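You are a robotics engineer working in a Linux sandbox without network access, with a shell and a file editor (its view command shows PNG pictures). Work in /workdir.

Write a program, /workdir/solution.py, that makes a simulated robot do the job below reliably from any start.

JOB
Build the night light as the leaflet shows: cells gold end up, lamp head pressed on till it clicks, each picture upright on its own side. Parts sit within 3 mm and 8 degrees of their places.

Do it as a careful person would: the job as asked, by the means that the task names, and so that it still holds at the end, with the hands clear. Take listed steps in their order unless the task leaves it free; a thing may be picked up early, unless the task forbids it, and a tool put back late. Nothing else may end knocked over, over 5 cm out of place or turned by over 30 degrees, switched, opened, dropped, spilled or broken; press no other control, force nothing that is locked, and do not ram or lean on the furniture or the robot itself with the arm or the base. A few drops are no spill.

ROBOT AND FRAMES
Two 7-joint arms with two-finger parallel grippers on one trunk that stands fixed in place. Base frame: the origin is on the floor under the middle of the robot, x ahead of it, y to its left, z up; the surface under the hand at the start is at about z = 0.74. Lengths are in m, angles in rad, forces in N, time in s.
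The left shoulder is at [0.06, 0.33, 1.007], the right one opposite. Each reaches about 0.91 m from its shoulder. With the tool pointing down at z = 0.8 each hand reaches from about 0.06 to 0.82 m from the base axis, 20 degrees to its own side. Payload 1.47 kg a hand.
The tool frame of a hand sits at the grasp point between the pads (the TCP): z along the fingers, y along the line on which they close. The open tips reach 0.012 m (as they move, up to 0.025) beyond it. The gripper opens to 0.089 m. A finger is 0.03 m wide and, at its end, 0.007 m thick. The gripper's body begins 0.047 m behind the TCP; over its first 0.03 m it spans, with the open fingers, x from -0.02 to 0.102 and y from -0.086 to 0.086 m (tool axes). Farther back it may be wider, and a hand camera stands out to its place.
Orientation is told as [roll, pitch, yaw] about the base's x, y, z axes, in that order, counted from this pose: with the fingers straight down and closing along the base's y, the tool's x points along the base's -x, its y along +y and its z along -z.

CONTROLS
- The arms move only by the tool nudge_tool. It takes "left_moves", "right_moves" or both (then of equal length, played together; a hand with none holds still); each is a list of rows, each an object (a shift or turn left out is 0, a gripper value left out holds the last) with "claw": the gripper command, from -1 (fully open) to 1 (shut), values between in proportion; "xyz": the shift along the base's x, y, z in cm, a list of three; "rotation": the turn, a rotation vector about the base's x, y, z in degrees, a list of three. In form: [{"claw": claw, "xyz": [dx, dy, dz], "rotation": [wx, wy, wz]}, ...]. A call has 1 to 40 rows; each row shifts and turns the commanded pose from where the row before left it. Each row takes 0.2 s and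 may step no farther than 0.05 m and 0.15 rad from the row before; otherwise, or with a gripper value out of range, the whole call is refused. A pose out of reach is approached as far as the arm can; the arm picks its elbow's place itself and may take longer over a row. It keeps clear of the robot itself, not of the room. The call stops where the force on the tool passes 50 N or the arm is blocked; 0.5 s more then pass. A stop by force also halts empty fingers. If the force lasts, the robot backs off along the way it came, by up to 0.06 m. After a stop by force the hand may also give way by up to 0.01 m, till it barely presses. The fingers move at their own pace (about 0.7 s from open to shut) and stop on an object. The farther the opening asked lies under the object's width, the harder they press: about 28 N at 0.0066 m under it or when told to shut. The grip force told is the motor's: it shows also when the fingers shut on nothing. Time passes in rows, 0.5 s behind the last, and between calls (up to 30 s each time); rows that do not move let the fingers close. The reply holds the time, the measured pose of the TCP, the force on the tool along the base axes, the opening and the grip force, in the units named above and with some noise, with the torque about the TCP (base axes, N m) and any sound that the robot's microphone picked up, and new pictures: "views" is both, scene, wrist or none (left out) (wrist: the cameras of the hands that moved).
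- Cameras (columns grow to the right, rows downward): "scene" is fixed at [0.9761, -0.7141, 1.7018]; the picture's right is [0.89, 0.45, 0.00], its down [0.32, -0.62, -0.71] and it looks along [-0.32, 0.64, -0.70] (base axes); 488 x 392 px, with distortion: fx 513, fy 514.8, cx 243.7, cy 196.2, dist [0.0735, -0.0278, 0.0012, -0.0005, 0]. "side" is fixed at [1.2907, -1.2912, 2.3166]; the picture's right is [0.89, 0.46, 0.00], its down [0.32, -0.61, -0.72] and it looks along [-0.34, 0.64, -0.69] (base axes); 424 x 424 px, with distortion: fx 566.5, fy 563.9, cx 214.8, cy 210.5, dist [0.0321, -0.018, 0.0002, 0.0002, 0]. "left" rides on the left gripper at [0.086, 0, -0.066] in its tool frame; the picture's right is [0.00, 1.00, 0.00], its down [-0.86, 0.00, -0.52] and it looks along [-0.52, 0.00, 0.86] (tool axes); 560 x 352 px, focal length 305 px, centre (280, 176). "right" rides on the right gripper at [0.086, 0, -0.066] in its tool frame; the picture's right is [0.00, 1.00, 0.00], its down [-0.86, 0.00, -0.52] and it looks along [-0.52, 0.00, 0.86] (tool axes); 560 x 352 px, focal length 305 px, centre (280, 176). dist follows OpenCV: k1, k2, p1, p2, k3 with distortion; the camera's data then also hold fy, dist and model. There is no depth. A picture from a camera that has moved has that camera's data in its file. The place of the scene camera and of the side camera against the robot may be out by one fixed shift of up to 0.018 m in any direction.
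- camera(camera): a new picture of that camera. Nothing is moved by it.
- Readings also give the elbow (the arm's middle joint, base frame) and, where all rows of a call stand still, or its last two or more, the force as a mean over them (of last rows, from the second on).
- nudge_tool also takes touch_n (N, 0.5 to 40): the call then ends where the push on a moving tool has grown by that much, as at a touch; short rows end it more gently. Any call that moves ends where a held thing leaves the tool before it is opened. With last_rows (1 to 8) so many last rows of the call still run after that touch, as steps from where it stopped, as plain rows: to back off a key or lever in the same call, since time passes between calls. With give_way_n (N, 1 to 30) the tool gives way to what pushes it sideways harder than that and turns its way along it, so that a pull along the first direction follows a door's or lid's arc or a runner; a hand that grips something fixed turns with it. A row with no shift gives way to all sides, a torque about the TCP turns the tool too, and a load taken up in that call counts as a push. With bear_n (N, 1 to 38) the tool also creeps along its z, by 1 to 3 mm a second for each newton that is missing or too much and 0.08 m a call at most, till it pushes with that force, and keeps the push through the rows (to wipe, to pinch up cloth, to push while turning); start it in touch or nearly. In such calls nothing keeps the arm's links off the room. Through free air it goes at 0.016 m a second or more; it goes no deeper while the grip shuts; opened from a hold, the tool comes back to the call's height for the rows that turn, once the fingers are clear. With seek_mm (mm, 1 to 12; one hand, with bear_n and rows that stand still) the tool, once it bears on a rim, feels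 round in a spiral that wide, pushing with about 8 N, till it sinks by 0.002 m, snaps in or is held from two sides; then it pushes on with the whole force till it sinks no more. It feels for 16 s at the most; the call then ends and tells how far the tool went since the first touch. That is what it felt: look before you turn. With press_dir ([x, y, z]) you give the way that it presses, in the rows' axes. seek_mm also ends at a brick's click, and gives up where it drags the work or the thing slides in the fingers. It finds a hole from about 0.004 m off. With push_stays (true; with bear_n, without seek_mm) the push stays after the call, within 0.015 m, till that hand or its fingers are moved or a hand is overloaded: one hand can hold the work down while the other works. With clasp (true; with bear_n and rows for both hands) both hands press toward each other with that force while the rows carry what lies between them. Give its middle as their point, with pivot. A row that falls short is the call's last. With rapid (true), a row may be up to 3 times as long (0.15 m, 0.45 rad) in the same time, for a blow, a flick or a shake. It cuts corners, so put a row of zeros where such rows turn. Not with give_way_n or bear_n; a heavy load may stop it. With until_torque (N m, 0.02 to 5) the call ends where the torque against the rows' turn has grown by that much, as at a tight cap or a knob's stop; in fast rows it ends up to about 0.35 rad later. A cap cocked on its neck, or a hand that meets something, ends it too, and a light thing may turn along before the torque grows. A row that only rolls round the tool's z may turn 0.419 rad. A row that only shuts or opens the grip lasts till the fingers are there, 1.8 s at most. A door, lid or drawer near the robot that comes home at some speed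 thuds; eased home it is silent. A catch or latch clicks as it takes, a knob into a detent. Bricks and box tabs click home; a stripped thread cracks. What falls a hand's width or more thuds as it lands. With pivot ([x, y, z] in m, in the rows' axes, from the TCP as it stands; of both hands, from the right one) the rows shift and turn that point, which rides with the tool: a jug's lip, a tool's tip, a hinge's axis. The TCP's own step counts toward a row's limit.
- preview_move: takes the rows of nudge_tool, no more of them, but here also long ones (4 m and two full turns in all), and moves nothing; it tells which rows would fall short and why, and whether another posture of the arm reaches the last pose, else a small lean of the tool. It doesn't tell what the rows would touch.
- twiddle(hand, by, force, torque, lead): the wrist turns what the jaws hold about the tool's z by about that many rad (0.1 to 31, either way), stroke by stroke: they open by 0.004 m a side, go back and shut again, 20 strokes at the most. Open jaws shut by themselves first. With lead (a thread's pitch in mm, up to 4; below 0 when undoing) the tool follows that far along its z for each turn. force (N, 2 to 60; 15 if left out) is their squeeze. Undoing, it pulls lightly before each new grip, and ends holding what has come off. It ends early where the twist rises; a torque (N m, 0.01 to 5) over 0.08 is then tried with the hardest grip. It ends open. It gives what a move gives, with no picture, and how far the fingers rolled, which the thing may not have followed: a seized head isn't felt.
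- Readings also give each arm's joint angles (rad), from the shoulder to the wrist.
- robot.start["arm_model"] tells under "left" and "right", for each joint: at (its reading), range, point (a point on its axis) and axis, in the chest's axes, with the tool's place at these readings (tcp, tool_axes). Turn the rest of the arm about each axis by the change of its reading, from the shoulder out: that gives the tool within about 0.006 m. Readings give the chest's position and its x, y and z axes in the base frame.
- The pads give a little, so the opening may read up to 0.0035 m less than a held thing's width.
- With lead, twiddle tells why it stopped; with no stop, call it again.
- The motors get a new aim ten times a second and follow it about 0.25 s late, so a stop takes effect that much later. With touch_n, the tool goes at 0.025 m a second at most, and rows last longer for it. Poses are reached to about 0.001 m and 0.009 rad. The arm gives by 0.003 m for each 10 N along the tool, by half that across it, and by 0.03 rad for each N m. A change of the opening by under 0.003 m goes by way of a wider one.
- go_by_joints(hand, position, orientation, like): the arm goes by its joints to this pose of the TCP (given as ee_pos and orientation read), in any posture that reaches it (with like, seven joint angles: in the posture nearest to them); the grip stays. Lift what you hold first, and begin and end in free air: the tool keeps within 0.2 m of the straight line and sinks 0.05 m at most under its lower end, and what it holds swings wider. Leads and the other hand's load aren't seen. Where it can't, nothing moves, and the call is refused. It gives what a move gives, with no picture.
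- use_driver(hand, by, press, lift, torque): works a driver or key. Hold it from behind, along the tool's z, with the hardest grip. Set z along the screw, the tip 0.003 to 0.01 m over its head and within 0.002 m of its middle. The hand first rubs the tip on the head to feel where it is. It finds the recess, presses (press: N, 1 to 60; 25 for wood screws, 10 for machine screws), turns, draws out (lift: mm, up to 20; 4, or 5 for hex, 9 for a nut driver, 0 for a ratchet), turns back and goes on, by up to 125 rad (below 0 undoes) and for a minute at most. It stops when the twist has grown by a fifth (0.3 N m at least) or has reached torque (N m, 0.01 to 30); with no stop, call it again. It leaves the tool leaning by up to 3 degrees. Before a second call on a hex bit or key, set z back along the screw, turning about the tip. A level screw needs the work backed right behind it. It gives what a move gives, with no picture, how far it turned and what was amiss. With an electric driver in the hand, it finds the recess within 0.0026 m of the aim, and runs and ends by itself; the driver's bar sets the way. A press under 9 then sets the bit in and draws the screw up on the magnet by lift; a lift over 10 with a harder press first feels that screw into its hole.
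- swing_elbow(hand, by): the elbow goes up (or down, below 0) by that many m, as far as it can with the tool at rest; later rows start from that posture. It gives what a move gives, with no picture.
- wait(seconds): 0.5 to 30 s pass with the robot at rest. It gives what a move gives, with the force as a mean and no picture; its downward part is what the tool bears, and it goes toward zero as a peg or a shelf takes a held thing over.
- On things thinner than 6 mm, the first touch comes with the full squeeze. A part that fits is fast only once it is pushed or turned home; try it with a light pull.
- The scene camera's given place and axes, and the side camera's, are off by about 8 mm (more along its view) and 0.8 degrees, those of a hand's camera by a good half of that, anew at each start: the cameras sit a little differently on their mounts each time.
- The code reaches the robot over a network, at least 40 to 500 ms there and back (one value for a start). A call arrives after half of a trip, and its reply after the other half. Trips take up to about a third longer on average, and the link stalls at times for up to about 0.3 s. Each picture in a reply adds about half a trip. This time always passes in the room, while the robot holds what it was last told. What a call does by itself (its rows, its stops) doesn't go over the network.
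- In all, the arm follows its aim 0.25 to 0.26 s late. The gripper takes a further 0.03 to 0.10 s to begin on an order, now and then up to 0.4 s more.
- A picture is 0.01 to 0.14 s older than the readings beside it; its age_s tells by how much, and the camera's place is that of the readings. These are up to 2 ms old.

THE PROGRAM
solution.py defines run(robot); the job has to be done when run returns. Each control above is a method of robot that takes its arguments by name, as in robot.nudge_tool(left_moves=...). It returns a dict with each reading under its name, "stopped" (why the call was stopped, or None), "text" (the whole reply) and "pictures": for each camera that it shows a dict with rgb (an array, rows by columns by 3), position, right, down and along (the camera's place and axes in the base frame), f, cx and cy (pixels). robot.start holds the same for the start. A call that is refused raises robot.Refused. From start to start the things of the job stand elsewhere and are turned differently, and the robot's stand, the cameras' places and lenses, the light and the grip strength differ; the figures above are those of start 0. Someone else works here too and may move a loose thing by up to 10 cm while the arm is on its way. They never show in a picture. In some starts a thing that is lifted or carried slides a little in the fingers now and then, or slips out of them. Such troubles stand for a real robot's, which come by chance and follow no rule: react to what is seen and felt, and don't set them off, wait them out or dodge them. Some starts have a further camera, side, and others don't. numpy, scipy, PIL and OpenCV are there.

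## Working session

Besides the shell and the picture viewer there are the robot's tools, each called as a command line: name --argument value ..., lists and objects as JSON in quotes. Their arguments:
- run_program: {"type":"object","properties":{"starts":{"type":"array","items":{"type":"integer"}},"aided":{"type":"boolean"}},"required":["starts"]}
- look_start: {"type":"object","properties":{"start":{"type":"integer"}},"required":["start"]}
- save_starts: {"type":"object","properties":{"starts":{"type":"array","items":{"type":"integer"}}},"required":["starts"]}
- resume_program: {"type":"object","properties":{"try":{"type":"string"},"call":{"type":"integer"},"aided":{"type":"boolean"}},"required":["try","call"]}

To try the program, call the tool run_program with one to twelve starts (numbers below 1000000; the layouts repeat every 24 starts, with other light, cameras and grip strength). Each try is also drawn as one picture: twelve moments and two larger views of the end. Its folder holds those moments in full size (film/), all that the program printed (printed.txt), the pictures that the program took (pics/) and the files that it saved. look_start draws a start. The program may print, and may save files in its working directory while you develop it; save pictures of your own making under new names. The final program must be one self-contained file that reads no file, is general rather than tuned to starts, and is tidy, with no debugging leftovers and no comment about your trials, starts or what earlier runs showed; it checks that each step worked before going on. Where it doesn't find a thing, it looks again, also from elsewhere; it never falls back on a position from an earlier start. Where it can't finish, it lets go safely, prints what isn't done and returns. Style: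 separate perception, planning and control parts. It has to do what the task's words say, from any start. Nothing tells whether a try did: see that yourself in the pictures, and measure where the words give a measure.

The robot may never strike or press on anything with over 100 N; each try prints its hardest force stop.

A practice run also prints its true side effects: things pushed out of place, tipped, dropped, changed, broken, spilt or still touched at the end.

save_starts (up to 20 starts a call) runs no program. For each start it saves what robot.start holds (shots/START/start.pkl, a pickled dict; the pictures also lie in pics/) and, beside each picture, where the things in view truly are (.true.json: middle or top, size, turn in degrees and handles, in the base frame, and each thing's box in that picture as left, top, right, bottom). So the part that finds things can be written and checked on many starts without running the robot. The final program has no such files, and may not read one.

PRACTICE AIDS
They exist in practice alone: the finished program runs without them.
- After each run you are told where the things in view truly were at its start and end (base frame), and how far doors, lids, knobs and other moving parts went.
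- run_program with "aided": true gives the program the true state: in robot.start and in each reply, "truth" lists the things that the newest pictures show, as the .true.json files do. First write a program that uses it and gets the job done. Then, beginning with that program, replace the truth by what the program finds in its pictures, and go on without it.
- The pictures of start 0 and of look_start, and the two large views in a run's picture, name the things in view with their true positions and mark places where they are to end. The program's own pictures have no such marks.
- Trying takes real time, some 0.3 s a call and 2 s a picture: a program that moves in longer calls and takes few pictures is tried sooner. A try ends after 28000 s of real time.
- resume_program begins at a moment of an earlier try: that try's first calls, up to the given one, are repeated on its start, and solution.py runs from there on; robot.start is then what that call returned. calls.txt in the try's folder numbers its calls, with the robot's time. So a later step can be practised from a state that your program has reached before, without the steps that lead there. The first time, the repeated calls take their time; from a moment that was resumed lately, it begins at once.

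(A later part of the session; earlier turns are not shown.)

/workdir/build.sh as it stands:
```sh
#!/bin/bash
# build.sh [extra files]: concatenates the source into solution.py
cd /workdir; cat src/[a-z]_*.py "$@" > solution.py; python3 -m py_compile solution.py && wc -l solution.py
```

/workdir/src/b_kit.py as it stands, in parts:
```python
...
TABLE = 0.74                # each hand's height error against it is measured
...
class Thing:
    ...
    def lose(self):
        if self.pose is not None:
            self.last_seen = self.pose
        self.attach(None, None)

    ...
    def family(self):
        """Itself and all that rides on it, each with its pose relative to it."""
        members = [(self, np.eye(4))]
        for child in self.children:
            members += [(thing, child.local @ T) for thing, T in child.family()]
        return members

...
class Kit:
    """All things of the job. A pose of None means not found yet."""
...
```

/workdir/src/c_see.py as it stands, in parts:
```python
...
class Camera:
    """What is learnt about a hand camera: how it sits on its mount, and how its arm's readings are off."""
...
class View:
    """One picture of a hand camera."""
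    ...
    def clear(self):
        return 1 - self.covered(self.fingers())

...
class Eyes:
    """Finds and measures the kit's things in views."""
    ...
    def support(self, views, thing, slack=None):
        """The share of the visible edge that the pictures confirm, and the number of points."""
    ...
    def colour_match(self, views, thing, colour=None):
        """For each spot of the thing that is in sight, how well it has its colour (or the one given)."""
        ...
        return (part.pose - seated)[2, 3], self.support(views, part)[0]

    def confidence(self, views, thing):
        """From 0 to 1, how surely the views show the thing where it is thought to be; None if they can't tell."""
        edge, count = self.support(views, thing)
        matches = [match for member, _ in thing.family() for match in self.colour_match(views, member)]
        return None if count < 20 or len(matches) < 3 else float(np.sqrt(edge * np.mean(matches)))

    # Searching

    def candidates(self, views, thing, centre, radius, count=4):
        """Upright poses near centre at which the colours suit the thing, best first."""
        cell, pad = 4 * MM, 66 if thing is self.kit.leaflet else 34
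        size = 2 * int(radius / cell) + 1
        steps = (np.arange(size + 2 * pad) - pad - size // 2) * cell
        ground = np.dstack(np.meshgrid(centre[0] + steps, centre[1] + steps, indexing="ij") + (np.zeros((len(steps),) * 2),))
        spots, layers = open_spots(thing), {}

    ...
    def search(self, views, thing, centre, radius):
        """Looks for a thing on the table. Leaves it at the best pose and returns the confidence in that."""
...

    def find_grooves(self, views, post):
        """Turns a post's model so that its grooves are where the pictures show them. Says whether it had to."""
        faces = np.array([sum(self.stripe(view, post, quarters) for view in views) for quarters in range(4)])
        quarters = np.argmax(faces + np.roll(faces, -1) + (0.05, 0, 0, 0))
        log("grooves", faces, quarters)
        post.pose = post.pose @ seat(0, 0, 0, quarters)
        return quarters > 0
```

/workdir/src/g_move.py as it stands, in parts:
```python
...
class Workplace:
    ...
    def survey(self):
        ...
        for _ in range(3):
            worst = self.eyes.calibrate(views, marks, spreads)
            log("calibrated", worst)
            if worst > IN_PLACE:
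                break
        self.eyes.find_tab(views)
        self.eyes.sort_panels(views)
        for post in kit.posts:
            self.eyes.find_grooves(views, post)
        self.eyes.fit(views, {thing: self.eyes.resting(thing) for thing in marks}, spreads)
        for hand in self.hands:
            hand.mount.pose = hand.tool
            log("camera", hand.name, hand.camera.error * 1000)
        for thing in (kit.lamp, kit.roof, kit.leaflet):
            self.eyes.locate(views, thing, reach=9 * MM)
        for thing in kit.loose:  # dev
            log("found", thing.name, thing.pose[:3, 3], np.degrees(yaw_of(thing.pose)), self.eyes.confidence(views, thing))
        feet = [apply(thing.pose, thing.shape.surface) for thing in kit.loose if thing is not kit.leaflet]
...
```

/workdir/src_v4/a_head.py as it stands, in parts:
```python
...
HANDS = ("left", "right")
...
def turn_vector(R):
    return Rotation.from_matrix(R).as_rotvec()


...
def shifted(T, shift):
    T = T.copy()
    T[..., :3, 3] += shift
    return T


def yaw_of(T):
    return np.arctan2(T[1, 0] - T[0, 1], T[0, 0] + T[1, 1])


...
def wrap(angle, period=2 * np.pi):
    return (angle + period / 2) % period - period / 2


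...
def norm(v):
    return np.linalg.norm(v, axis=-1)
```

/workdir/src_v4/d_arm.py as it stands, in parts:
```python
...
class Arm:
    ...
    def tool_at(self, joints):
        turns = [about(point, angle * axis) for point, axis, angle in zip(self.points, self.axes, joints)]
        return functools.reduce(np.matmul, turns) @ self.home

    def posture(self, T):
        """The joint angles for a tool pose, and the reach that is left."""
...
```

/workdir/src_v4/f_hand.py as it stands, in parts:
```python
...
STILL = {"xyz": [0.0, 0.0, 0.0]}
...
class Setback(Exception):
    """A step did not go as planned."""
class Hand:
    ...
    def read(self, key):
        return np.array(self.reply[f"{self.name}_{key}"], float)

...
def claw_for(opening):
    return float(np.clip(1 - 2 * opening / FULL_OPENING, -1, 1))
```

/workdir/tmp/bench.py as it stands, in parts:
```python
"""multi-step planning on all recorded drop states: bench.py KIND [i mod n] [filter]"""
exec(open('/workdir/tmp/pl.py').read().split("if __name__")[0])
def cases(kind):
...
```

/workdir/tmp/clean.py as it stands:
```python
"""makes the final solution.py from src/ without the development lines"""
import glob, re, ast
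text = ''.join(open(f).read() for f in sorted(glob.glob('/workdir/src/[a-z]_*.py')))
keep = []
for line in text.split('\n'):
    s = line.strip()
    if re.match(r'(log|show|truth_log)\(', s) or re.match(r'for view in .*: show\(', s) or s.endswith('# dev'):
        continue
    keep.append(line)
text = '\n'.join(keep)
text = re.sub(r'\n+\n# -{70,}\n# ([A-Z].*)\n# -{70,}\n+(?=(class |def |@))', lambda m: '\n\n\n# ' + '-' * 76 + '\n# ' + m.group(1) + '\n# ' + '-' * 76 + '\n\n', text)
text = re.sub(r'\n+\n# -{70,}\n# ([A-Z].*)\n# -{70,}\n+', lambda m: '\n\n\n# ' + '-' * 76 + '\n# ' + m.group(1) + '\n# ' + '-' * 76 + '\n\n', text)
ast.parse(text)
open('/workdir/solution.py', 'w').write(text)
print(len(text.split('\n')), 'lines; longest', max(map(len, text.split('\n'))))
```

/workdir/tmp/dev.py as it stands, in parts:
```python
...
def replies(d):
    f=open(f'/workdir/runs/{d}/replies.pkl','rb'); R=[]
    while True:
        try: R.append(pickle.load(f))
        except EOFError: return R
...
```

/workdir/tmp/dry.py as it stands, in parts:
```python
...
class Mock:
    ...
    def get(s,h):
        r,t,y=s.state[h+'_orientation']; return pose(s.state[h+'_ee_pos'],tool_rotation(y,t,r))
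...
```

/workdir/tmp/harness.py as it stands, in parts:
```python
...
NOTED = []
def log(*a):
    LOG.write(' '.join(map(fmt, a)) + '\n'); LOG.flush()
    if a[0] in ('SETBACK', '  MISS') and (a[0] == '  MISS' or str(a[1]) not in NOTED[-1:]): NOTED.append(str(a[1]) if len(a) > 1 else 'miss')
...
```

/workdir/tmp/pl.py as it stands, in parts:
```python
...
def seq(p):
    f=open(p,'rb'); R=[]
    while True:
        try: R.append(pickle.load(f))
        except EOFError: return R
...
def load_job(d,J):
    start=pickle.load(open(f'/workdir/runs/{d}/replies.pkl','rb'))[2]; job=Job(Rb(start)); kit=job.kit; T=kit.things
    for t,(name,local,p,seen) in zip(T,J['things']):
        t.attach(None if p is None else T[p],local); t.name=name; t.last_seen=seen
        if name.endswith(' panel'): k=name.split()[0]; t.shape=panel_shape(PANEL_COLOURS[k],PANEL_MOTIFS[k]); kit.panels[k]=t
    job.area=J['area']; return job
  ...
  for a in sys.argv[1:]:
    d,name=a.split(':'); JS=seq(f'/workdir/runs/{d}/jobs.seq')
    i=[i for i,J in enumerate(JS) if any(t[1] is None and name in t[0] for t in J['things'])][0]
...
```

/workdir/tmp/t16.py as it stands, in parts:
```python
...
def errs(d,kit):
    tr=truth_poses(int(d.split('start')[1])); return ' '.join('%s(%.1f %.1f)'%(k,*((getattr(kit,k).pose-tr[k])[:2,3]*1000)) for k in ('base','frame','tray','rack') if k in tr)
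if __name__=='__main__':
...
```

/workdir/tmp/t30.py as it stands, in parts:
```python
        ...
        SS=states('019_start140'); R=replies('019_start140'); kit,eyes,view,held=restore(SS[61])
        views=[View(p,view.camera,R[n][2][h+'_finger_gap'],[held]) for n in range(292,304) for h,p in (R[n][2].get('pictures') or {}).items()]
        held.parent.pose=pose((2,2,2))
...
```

View /workdir/tmp/m.png

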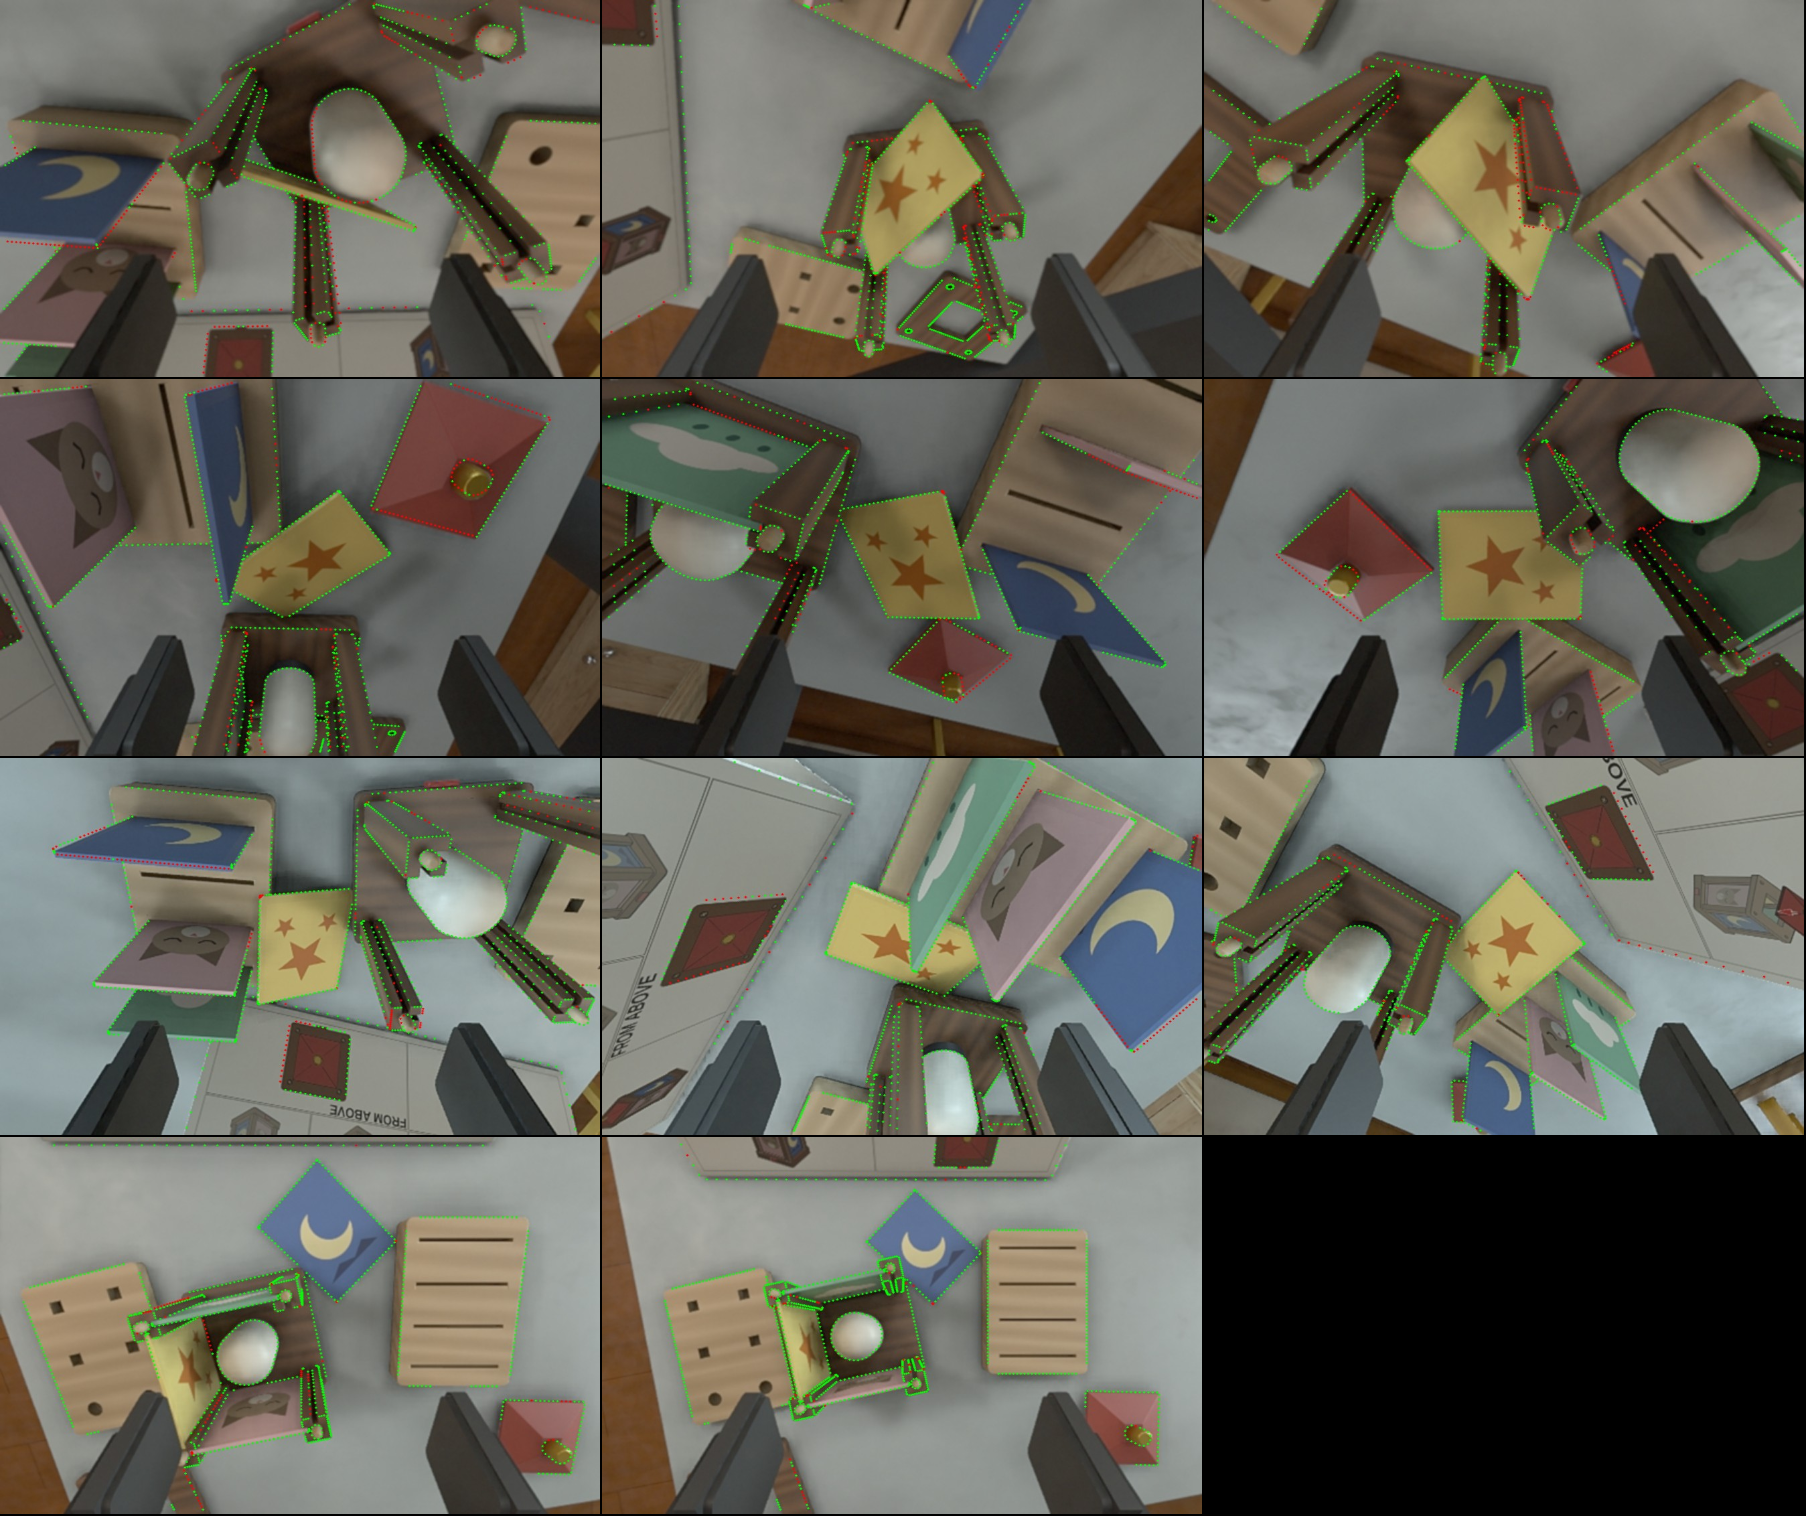

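```bash
cd /workdir && cat > tmp/stress3.py <<'EOF'

# ---- deliberate drops, timed like the real ones, to practise the recovery ----
import zlib
PLAN = {}
_swing, _send, _grip = Hand.swing, Hand.send, Hand.grip
def _plan_grip(hand, part, width):
    ok = _grip(hand, part, width)
    if not PLAN:
        PLAN['rng'] = np.random.default_rng(zlib.crc32(np.array(hand.robot.start['pictures']['scene']['position']).round(3).tobytes()) + SALT)
    rng = PLAN['rng']; PLAN['phase'] = None
    if ok and not getattr(part, 'was_carried', False):
        part.was_carried = True
        if rng.random() < RATE.get(part.kind, 0): PLAN['phase'] = rng.choice(['look', 'rise', 'swing'], p=[.3, .4, .3])
    return ok
def _drop(hand, rows, k):
    part, grip, hand.grip_gap, phase, PLAN['phase'] = hand.held, hand.grip_gap, 0, PLAN['phase'], None
    rows = [dict(r) for r in rows]; rows[k]['claw'] = claw_for(grip + 0.012); before = hand.tool
    _send(hand, rows[:k + 4]); _send(hand, [STILL] * 4)
    log('DROP', part.name, phase, k, len(rows)); NOTED.append(f'DROP {part.kind} {phase}')
    part.pose = shifted(part.pose, (before - hand.tool)[:3, 3] * 0.4)
    part.lose(); _send(hand, [{'claw': 1.0}])
    raise Setback(f'dropped')
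def _drop_send(hand, rows, **options):
    if hand.held and PLAN.get('phase') == 'look' and 'views' in options: _drop(hand, rows, 0)
    if hand.held and PLAN.get('phase') == 'rise' and 'rotation' in rows[0]: _drop(hand, rows, int(PLAN['rng'].integers(len(rows))))
    return _send(hand, rows, **options)
def _drop_swing(hand, target):
    if hand.held and PLAN.get('phase'):
        q1 = hand.arm.posture(target)[0]; qa = hand.arm.posture(hand.tool)[0]
        P = [hand.arm.tool_at(qa + s * (q1 - qa)) for s in np.linspace(0, 1, 200)]
        way = np.cumsum([0] + [max(norm((B - A)[:3, 3]) / 0.025, norm(turn_vector(B[:3, :3] @ A[:3, :3].T)) / 0.12) for A, B in zip(P, P[1:])])
        P = [P[min(i, 199)] for i in np.searchsorted(way, np.arange(0, way[-1] + 1))]
        rows = [{"xyz": ((B - A)[:3, 3] * 100).tolist(), "rotation": np.degrees(turn_vector(B[:3, :3] @ A[:3, :3].T)).tolist()} for A, B in zip(P, P[1:])]
        _drop(hand, rows, int(PLAN['rng'].integers(max(len(rows) * 2 // 3, 1))))
    _swing(hand, target)
Hand.swing, Hand.send, Hand.grip = _drop_swing, _drop_send, _plan_grip
SALT = 0
RATE = dict(cell=0.2, lamp=0.25, post=0.22, panel=0.22, frame=0.3, roof=0.3)
EOF
./build.sh tmp/harness.py tmp/stress3.py && timeout 300 python3 tmp/dry.py 3 && sed -n 1,30p tmp/t21.py
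```

```text
2403 solution.py
3 20s 257 84 views8/5 ceL-12:0.2 ceL-0:0.5 laL-0:0.0 poL-0:0.1 poL-0:0.1 poL-0:0.0 poL-0:0.0 clR27e:1.4 stL24:0.6 caL24:0.8 moR-0:0.2 toR-0:0.0 roR12:0.1
exec(open('/workdir/tmp/t16.py').read().split("if __name__")[0])
S=[]
def log(*a): S.append(a)
for d in sys.argv[1:]:
    kit,eyes,cams,views,names=load(d); things=(kit.base, kit.frame, kit.tray, kit.rack); S.clear()
    MS=np.array([0.004,.004,.008] + [0.008] * 3); t0=time.time()
    spreads = {cams['left']: np.r_[MS, 0, 0, 0.002], cams['right']: np.r_[MS, 0.002, 0.002, 0.002]}
    w=eyes.calibrate(views,things,spreads); eyes.find_tab(views); eyes.sort_panels(views)
    print(d,'worst %.2f'%w,errs(d,kit),[np.round(a[1],2) for a in S if a[0] in('colours',)],[kit.rack.children.index(p) for p in kit.panels.values()],flush=True)
```

```bash
cd /workdir && cat > tmp/t32.py <<'EOF'
"""the first search and the groove test on recorded surveys"""
exec(open('/workdir/tmp/pl.py').read().split("if __name__")[0])
G=[]
def log(*a):
    if a[0]=='grooves': G.append(np.round(a[1],1))
for d in sys.argv[1:]:
    J=seq(f'/workdir/runs/{d}/jobs.seq')[1]; job=load_job(d,J); R=replies(d)[1:J['call']+1]
    pics=[(h,p,r[h+'_finger_gap']) for k,kw,r in R for h,p in (r.get('pictures') or {}).items()]
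    cams={h:Camera() for h in HANDS}; views=[View(p,cams[h],g) for h,p,g in pics[:4]]
    kit=Kit(); eyes=Eyes(kit); sc=job.robot.start['pictures']['scene']; mid=sc["position"] + sc["along"] * (TABLE + 0.04 - sc["position"][2]) / sc["along"][2]; out=[]
    for t,u in zip(kit.loose,job.kit.loose):
        c=eyes.search(views,t,mid,.45); out.append('%.2f/%.0f'%(c,norm((t.pose-u.pose)[:3,3])*1000)+('!' if abs(wrap(yaw_of(t.pose)-yaw_of(u.pose),u.shape.period or 1e-9))>.1 else ''))
    for h,e in zip(HANDS,J['cams']): cams[h].error=e; cams[h].calibrated=True
    views=[View(p,cams[h],g) for h,p,g in pics]; G.clear()
    print(d,*out,[int(job.eyes.find_grooves(views,p)) for p in job.kit.posts],'%.1f %.1f'%(min(g[:2].min() for g in G),max(g[2:].max() for g in G)),flush=True)
EOF
(timeout 560 python3 tmp/t32.py $(ls runs | grep -E "^(019|014)") > tmp/o1.txt 2>&1 &); timeout 560 python3 tmp/t32.py $(ls runs | grep -E "^(018|016)") > tmp/o2.txt 2>&1; sleep 5; cat tmp/o1.txt tmp/o2.txt
```

```text
014_start116 0.86/0 0.81/3 0.71/1 0.89/5 0.97/2 0.88/1 0.86/2 [0, 0, 0, 0] 0.3 0.0
014_start117 0.81/8 0.78/8 0.58/5 0.86/8 0.80/5 0.84/7 0.79/1 [0, 0, 0, 0] -0.1 -0.2
014_start118 0.76/7 0.78/5 0.66/6 0.75/7 0.81/6 0.80/7 0.81/5 [0, 0, 0, 0] 0.3 -0.2
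014_start119 0.85/4 0.88/3 0.77/5 0.93/1 0.95/8 0.86/5 0.86/5 [0, 0, 0, 0] 0.2 0.0
019_start137 0.80/9 0.84/7 0.78/4 0.84/8 0.90/9 0.84/9 0.91/8 [0, 0, 0, 0] 0.6 -0.2
019_start138 0.84/0 0.79/2 0.77/2 0.89/1 0.87/4 0.85/1 0.92/5 [0, 0, 0, 0] 0.6 -0.2
019_start139 0.78/7 0.69/10 0.81/7 0.73/10 0.90/7 0.81/7 0.83/8 [0, 0, 0, 0] 0.1 -0.2
019_start140 0.78/1 0.70/10 0.68/1 0.68/9 0.87/1 0.77/12 0.82/3 [0, 0, 0, 0] 0.3 -0.2
019_start141 0.77/6 0.78/2 0.69/6 0.82/6 0.96/6 0.87/5 0.81/5 [0, 0, 0, 0] 0.4 -0.2
019_start142 0.80/6 0.77/6 0.67/6 0.76/6 0.86/4 0.76/6 0.88/5 [0, 0, 0, 0] 0.3 -0.2
019_start143 0.84/2 0.89/2 0.81/2 0.93/3 0.91/4 0.88/3 0.88/3 [0, 0, 0, 0] 0.0 0.0
019_start144 0.90/6 0.80/3 0.75/4 0.85/7 0.97/5 0.80/5 0.91/6 [0, 0, 0, 0] 0.3 -0.2
019_start145 0.86/1 0.76/2 0.84/2 0.93/3 0.90/6 0.89/3 0.83/1 [0, 0, 0, 0] 0.5 -0.2
019_start146 0.83/3 0.84/8 0.79/7 0.86/9 0.83/7 0.73/8 0.84/8 [0, 0, 0, 0] 0.2 -0.2
019_start147 0.78/3 0.76/2 0.76/3 0.85/2 0.87/9 0.85/5 0.90/1 [0, 0, 0, 0] 0.6 -0.2
019_start148 0.79/7 0.75/3 0.84/4 0.87/8 0.91/2 0.90/5 0.85/3 [0, 0, 0, 0] 0.3 -0.2
016_start120 0.81/2 0.77/7 0.72/2 0.82/3 0.96/1 0.80/9 0.88/6 [0, 0, 0, 0] 0.6 -0.2
016_start121 0.78/10 0.69/9 0.80/9 0.82/9 0.96/10 0.88/1 0.91/10 [0, 0, 0, 0] 0.6 -0.2
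016_start122 0.85/3 0.79/3 0.85/3 0.84/3 0.86/5 0.83/4 0.87/4 [0, 0, 0, 0] 0.5 -0.2
016_start123 0.84/5 0.79/1 0.75/4 0.83/4 0.91/4 0.92/2 0.88/1 [0, 0, 0, 0] 0.3 0.0
016_start124 0.91/2 0.87/2 0.94/1 0.97/2 0.96/2 0.95/1 0.88/1 [0, 0, 0, 0] 0.3 -0.2
016_start125 0.75/3 0.73/7 0.70/2 0.82/3 0.89/7 0.88/5 0.84/3 [0, 0, 0, 0] 0.3 -0.2
016_start127 0.81/8 0.81/5 0.82/8 0.85/5 0.91/8 0.83/7 0.82/6 [0, 0, 0, 0] 0.6 -0.3
016_start128 0.88/2 0.75/3 0.84/1 0.91/3 0.95/2 0.91/4 0.89/1 [0, 0, 0, 0] 0.6 -0.3
018_start129 0.87/2 0.79/1 0.73/2 0.89/4 0.87/2 0.85/2 0.86/4 [0, 0, 0, 0] 0.5 -0.2
018_start130 0.89/5 0.83/3 0.74/5 0.91/4 0.79/9 0.83/5 0.89/3 [0, 0, 0, 0] 0.3 -0.2
018_start131 0.77/8 0.74/3 0.92/7 0.72/10 0.90/7 0.85/4 0.97/7 [0, 0, 0, 0] 0.2 -0.2
018_start132 0.85/8 0.85/6 0.91/4 0.92/5 0.95/5 0.93/4 0.96/5 [0, 0, 0, 0] 0.3 -0.2
018_start133 0.87/5 0.73/3 0.93/6 0.90/8 0.90/8 0.79/7 0.92/4 [0, 0, 0, 0] 0.3 -0.2
018_start134 0.85/4 0.80/4 0.66/3 0.87/6 0.97/3 0.79/8 0.86/2 [0, 0, 0, 0] 0.4 -0.2
018_start135 0.82/5 0.74/8 0.71/11 0.84/11 0.91/6 0.81/13 0.87/7 [0, 0, 0, 0] 0.3 0.0
018_start136 0.80/4 0.76/4 0.75/4 0.84/4 0.78/12 0.81/4 0.89/5 [0, 0, 0, 0] 0.3 -0.2
```

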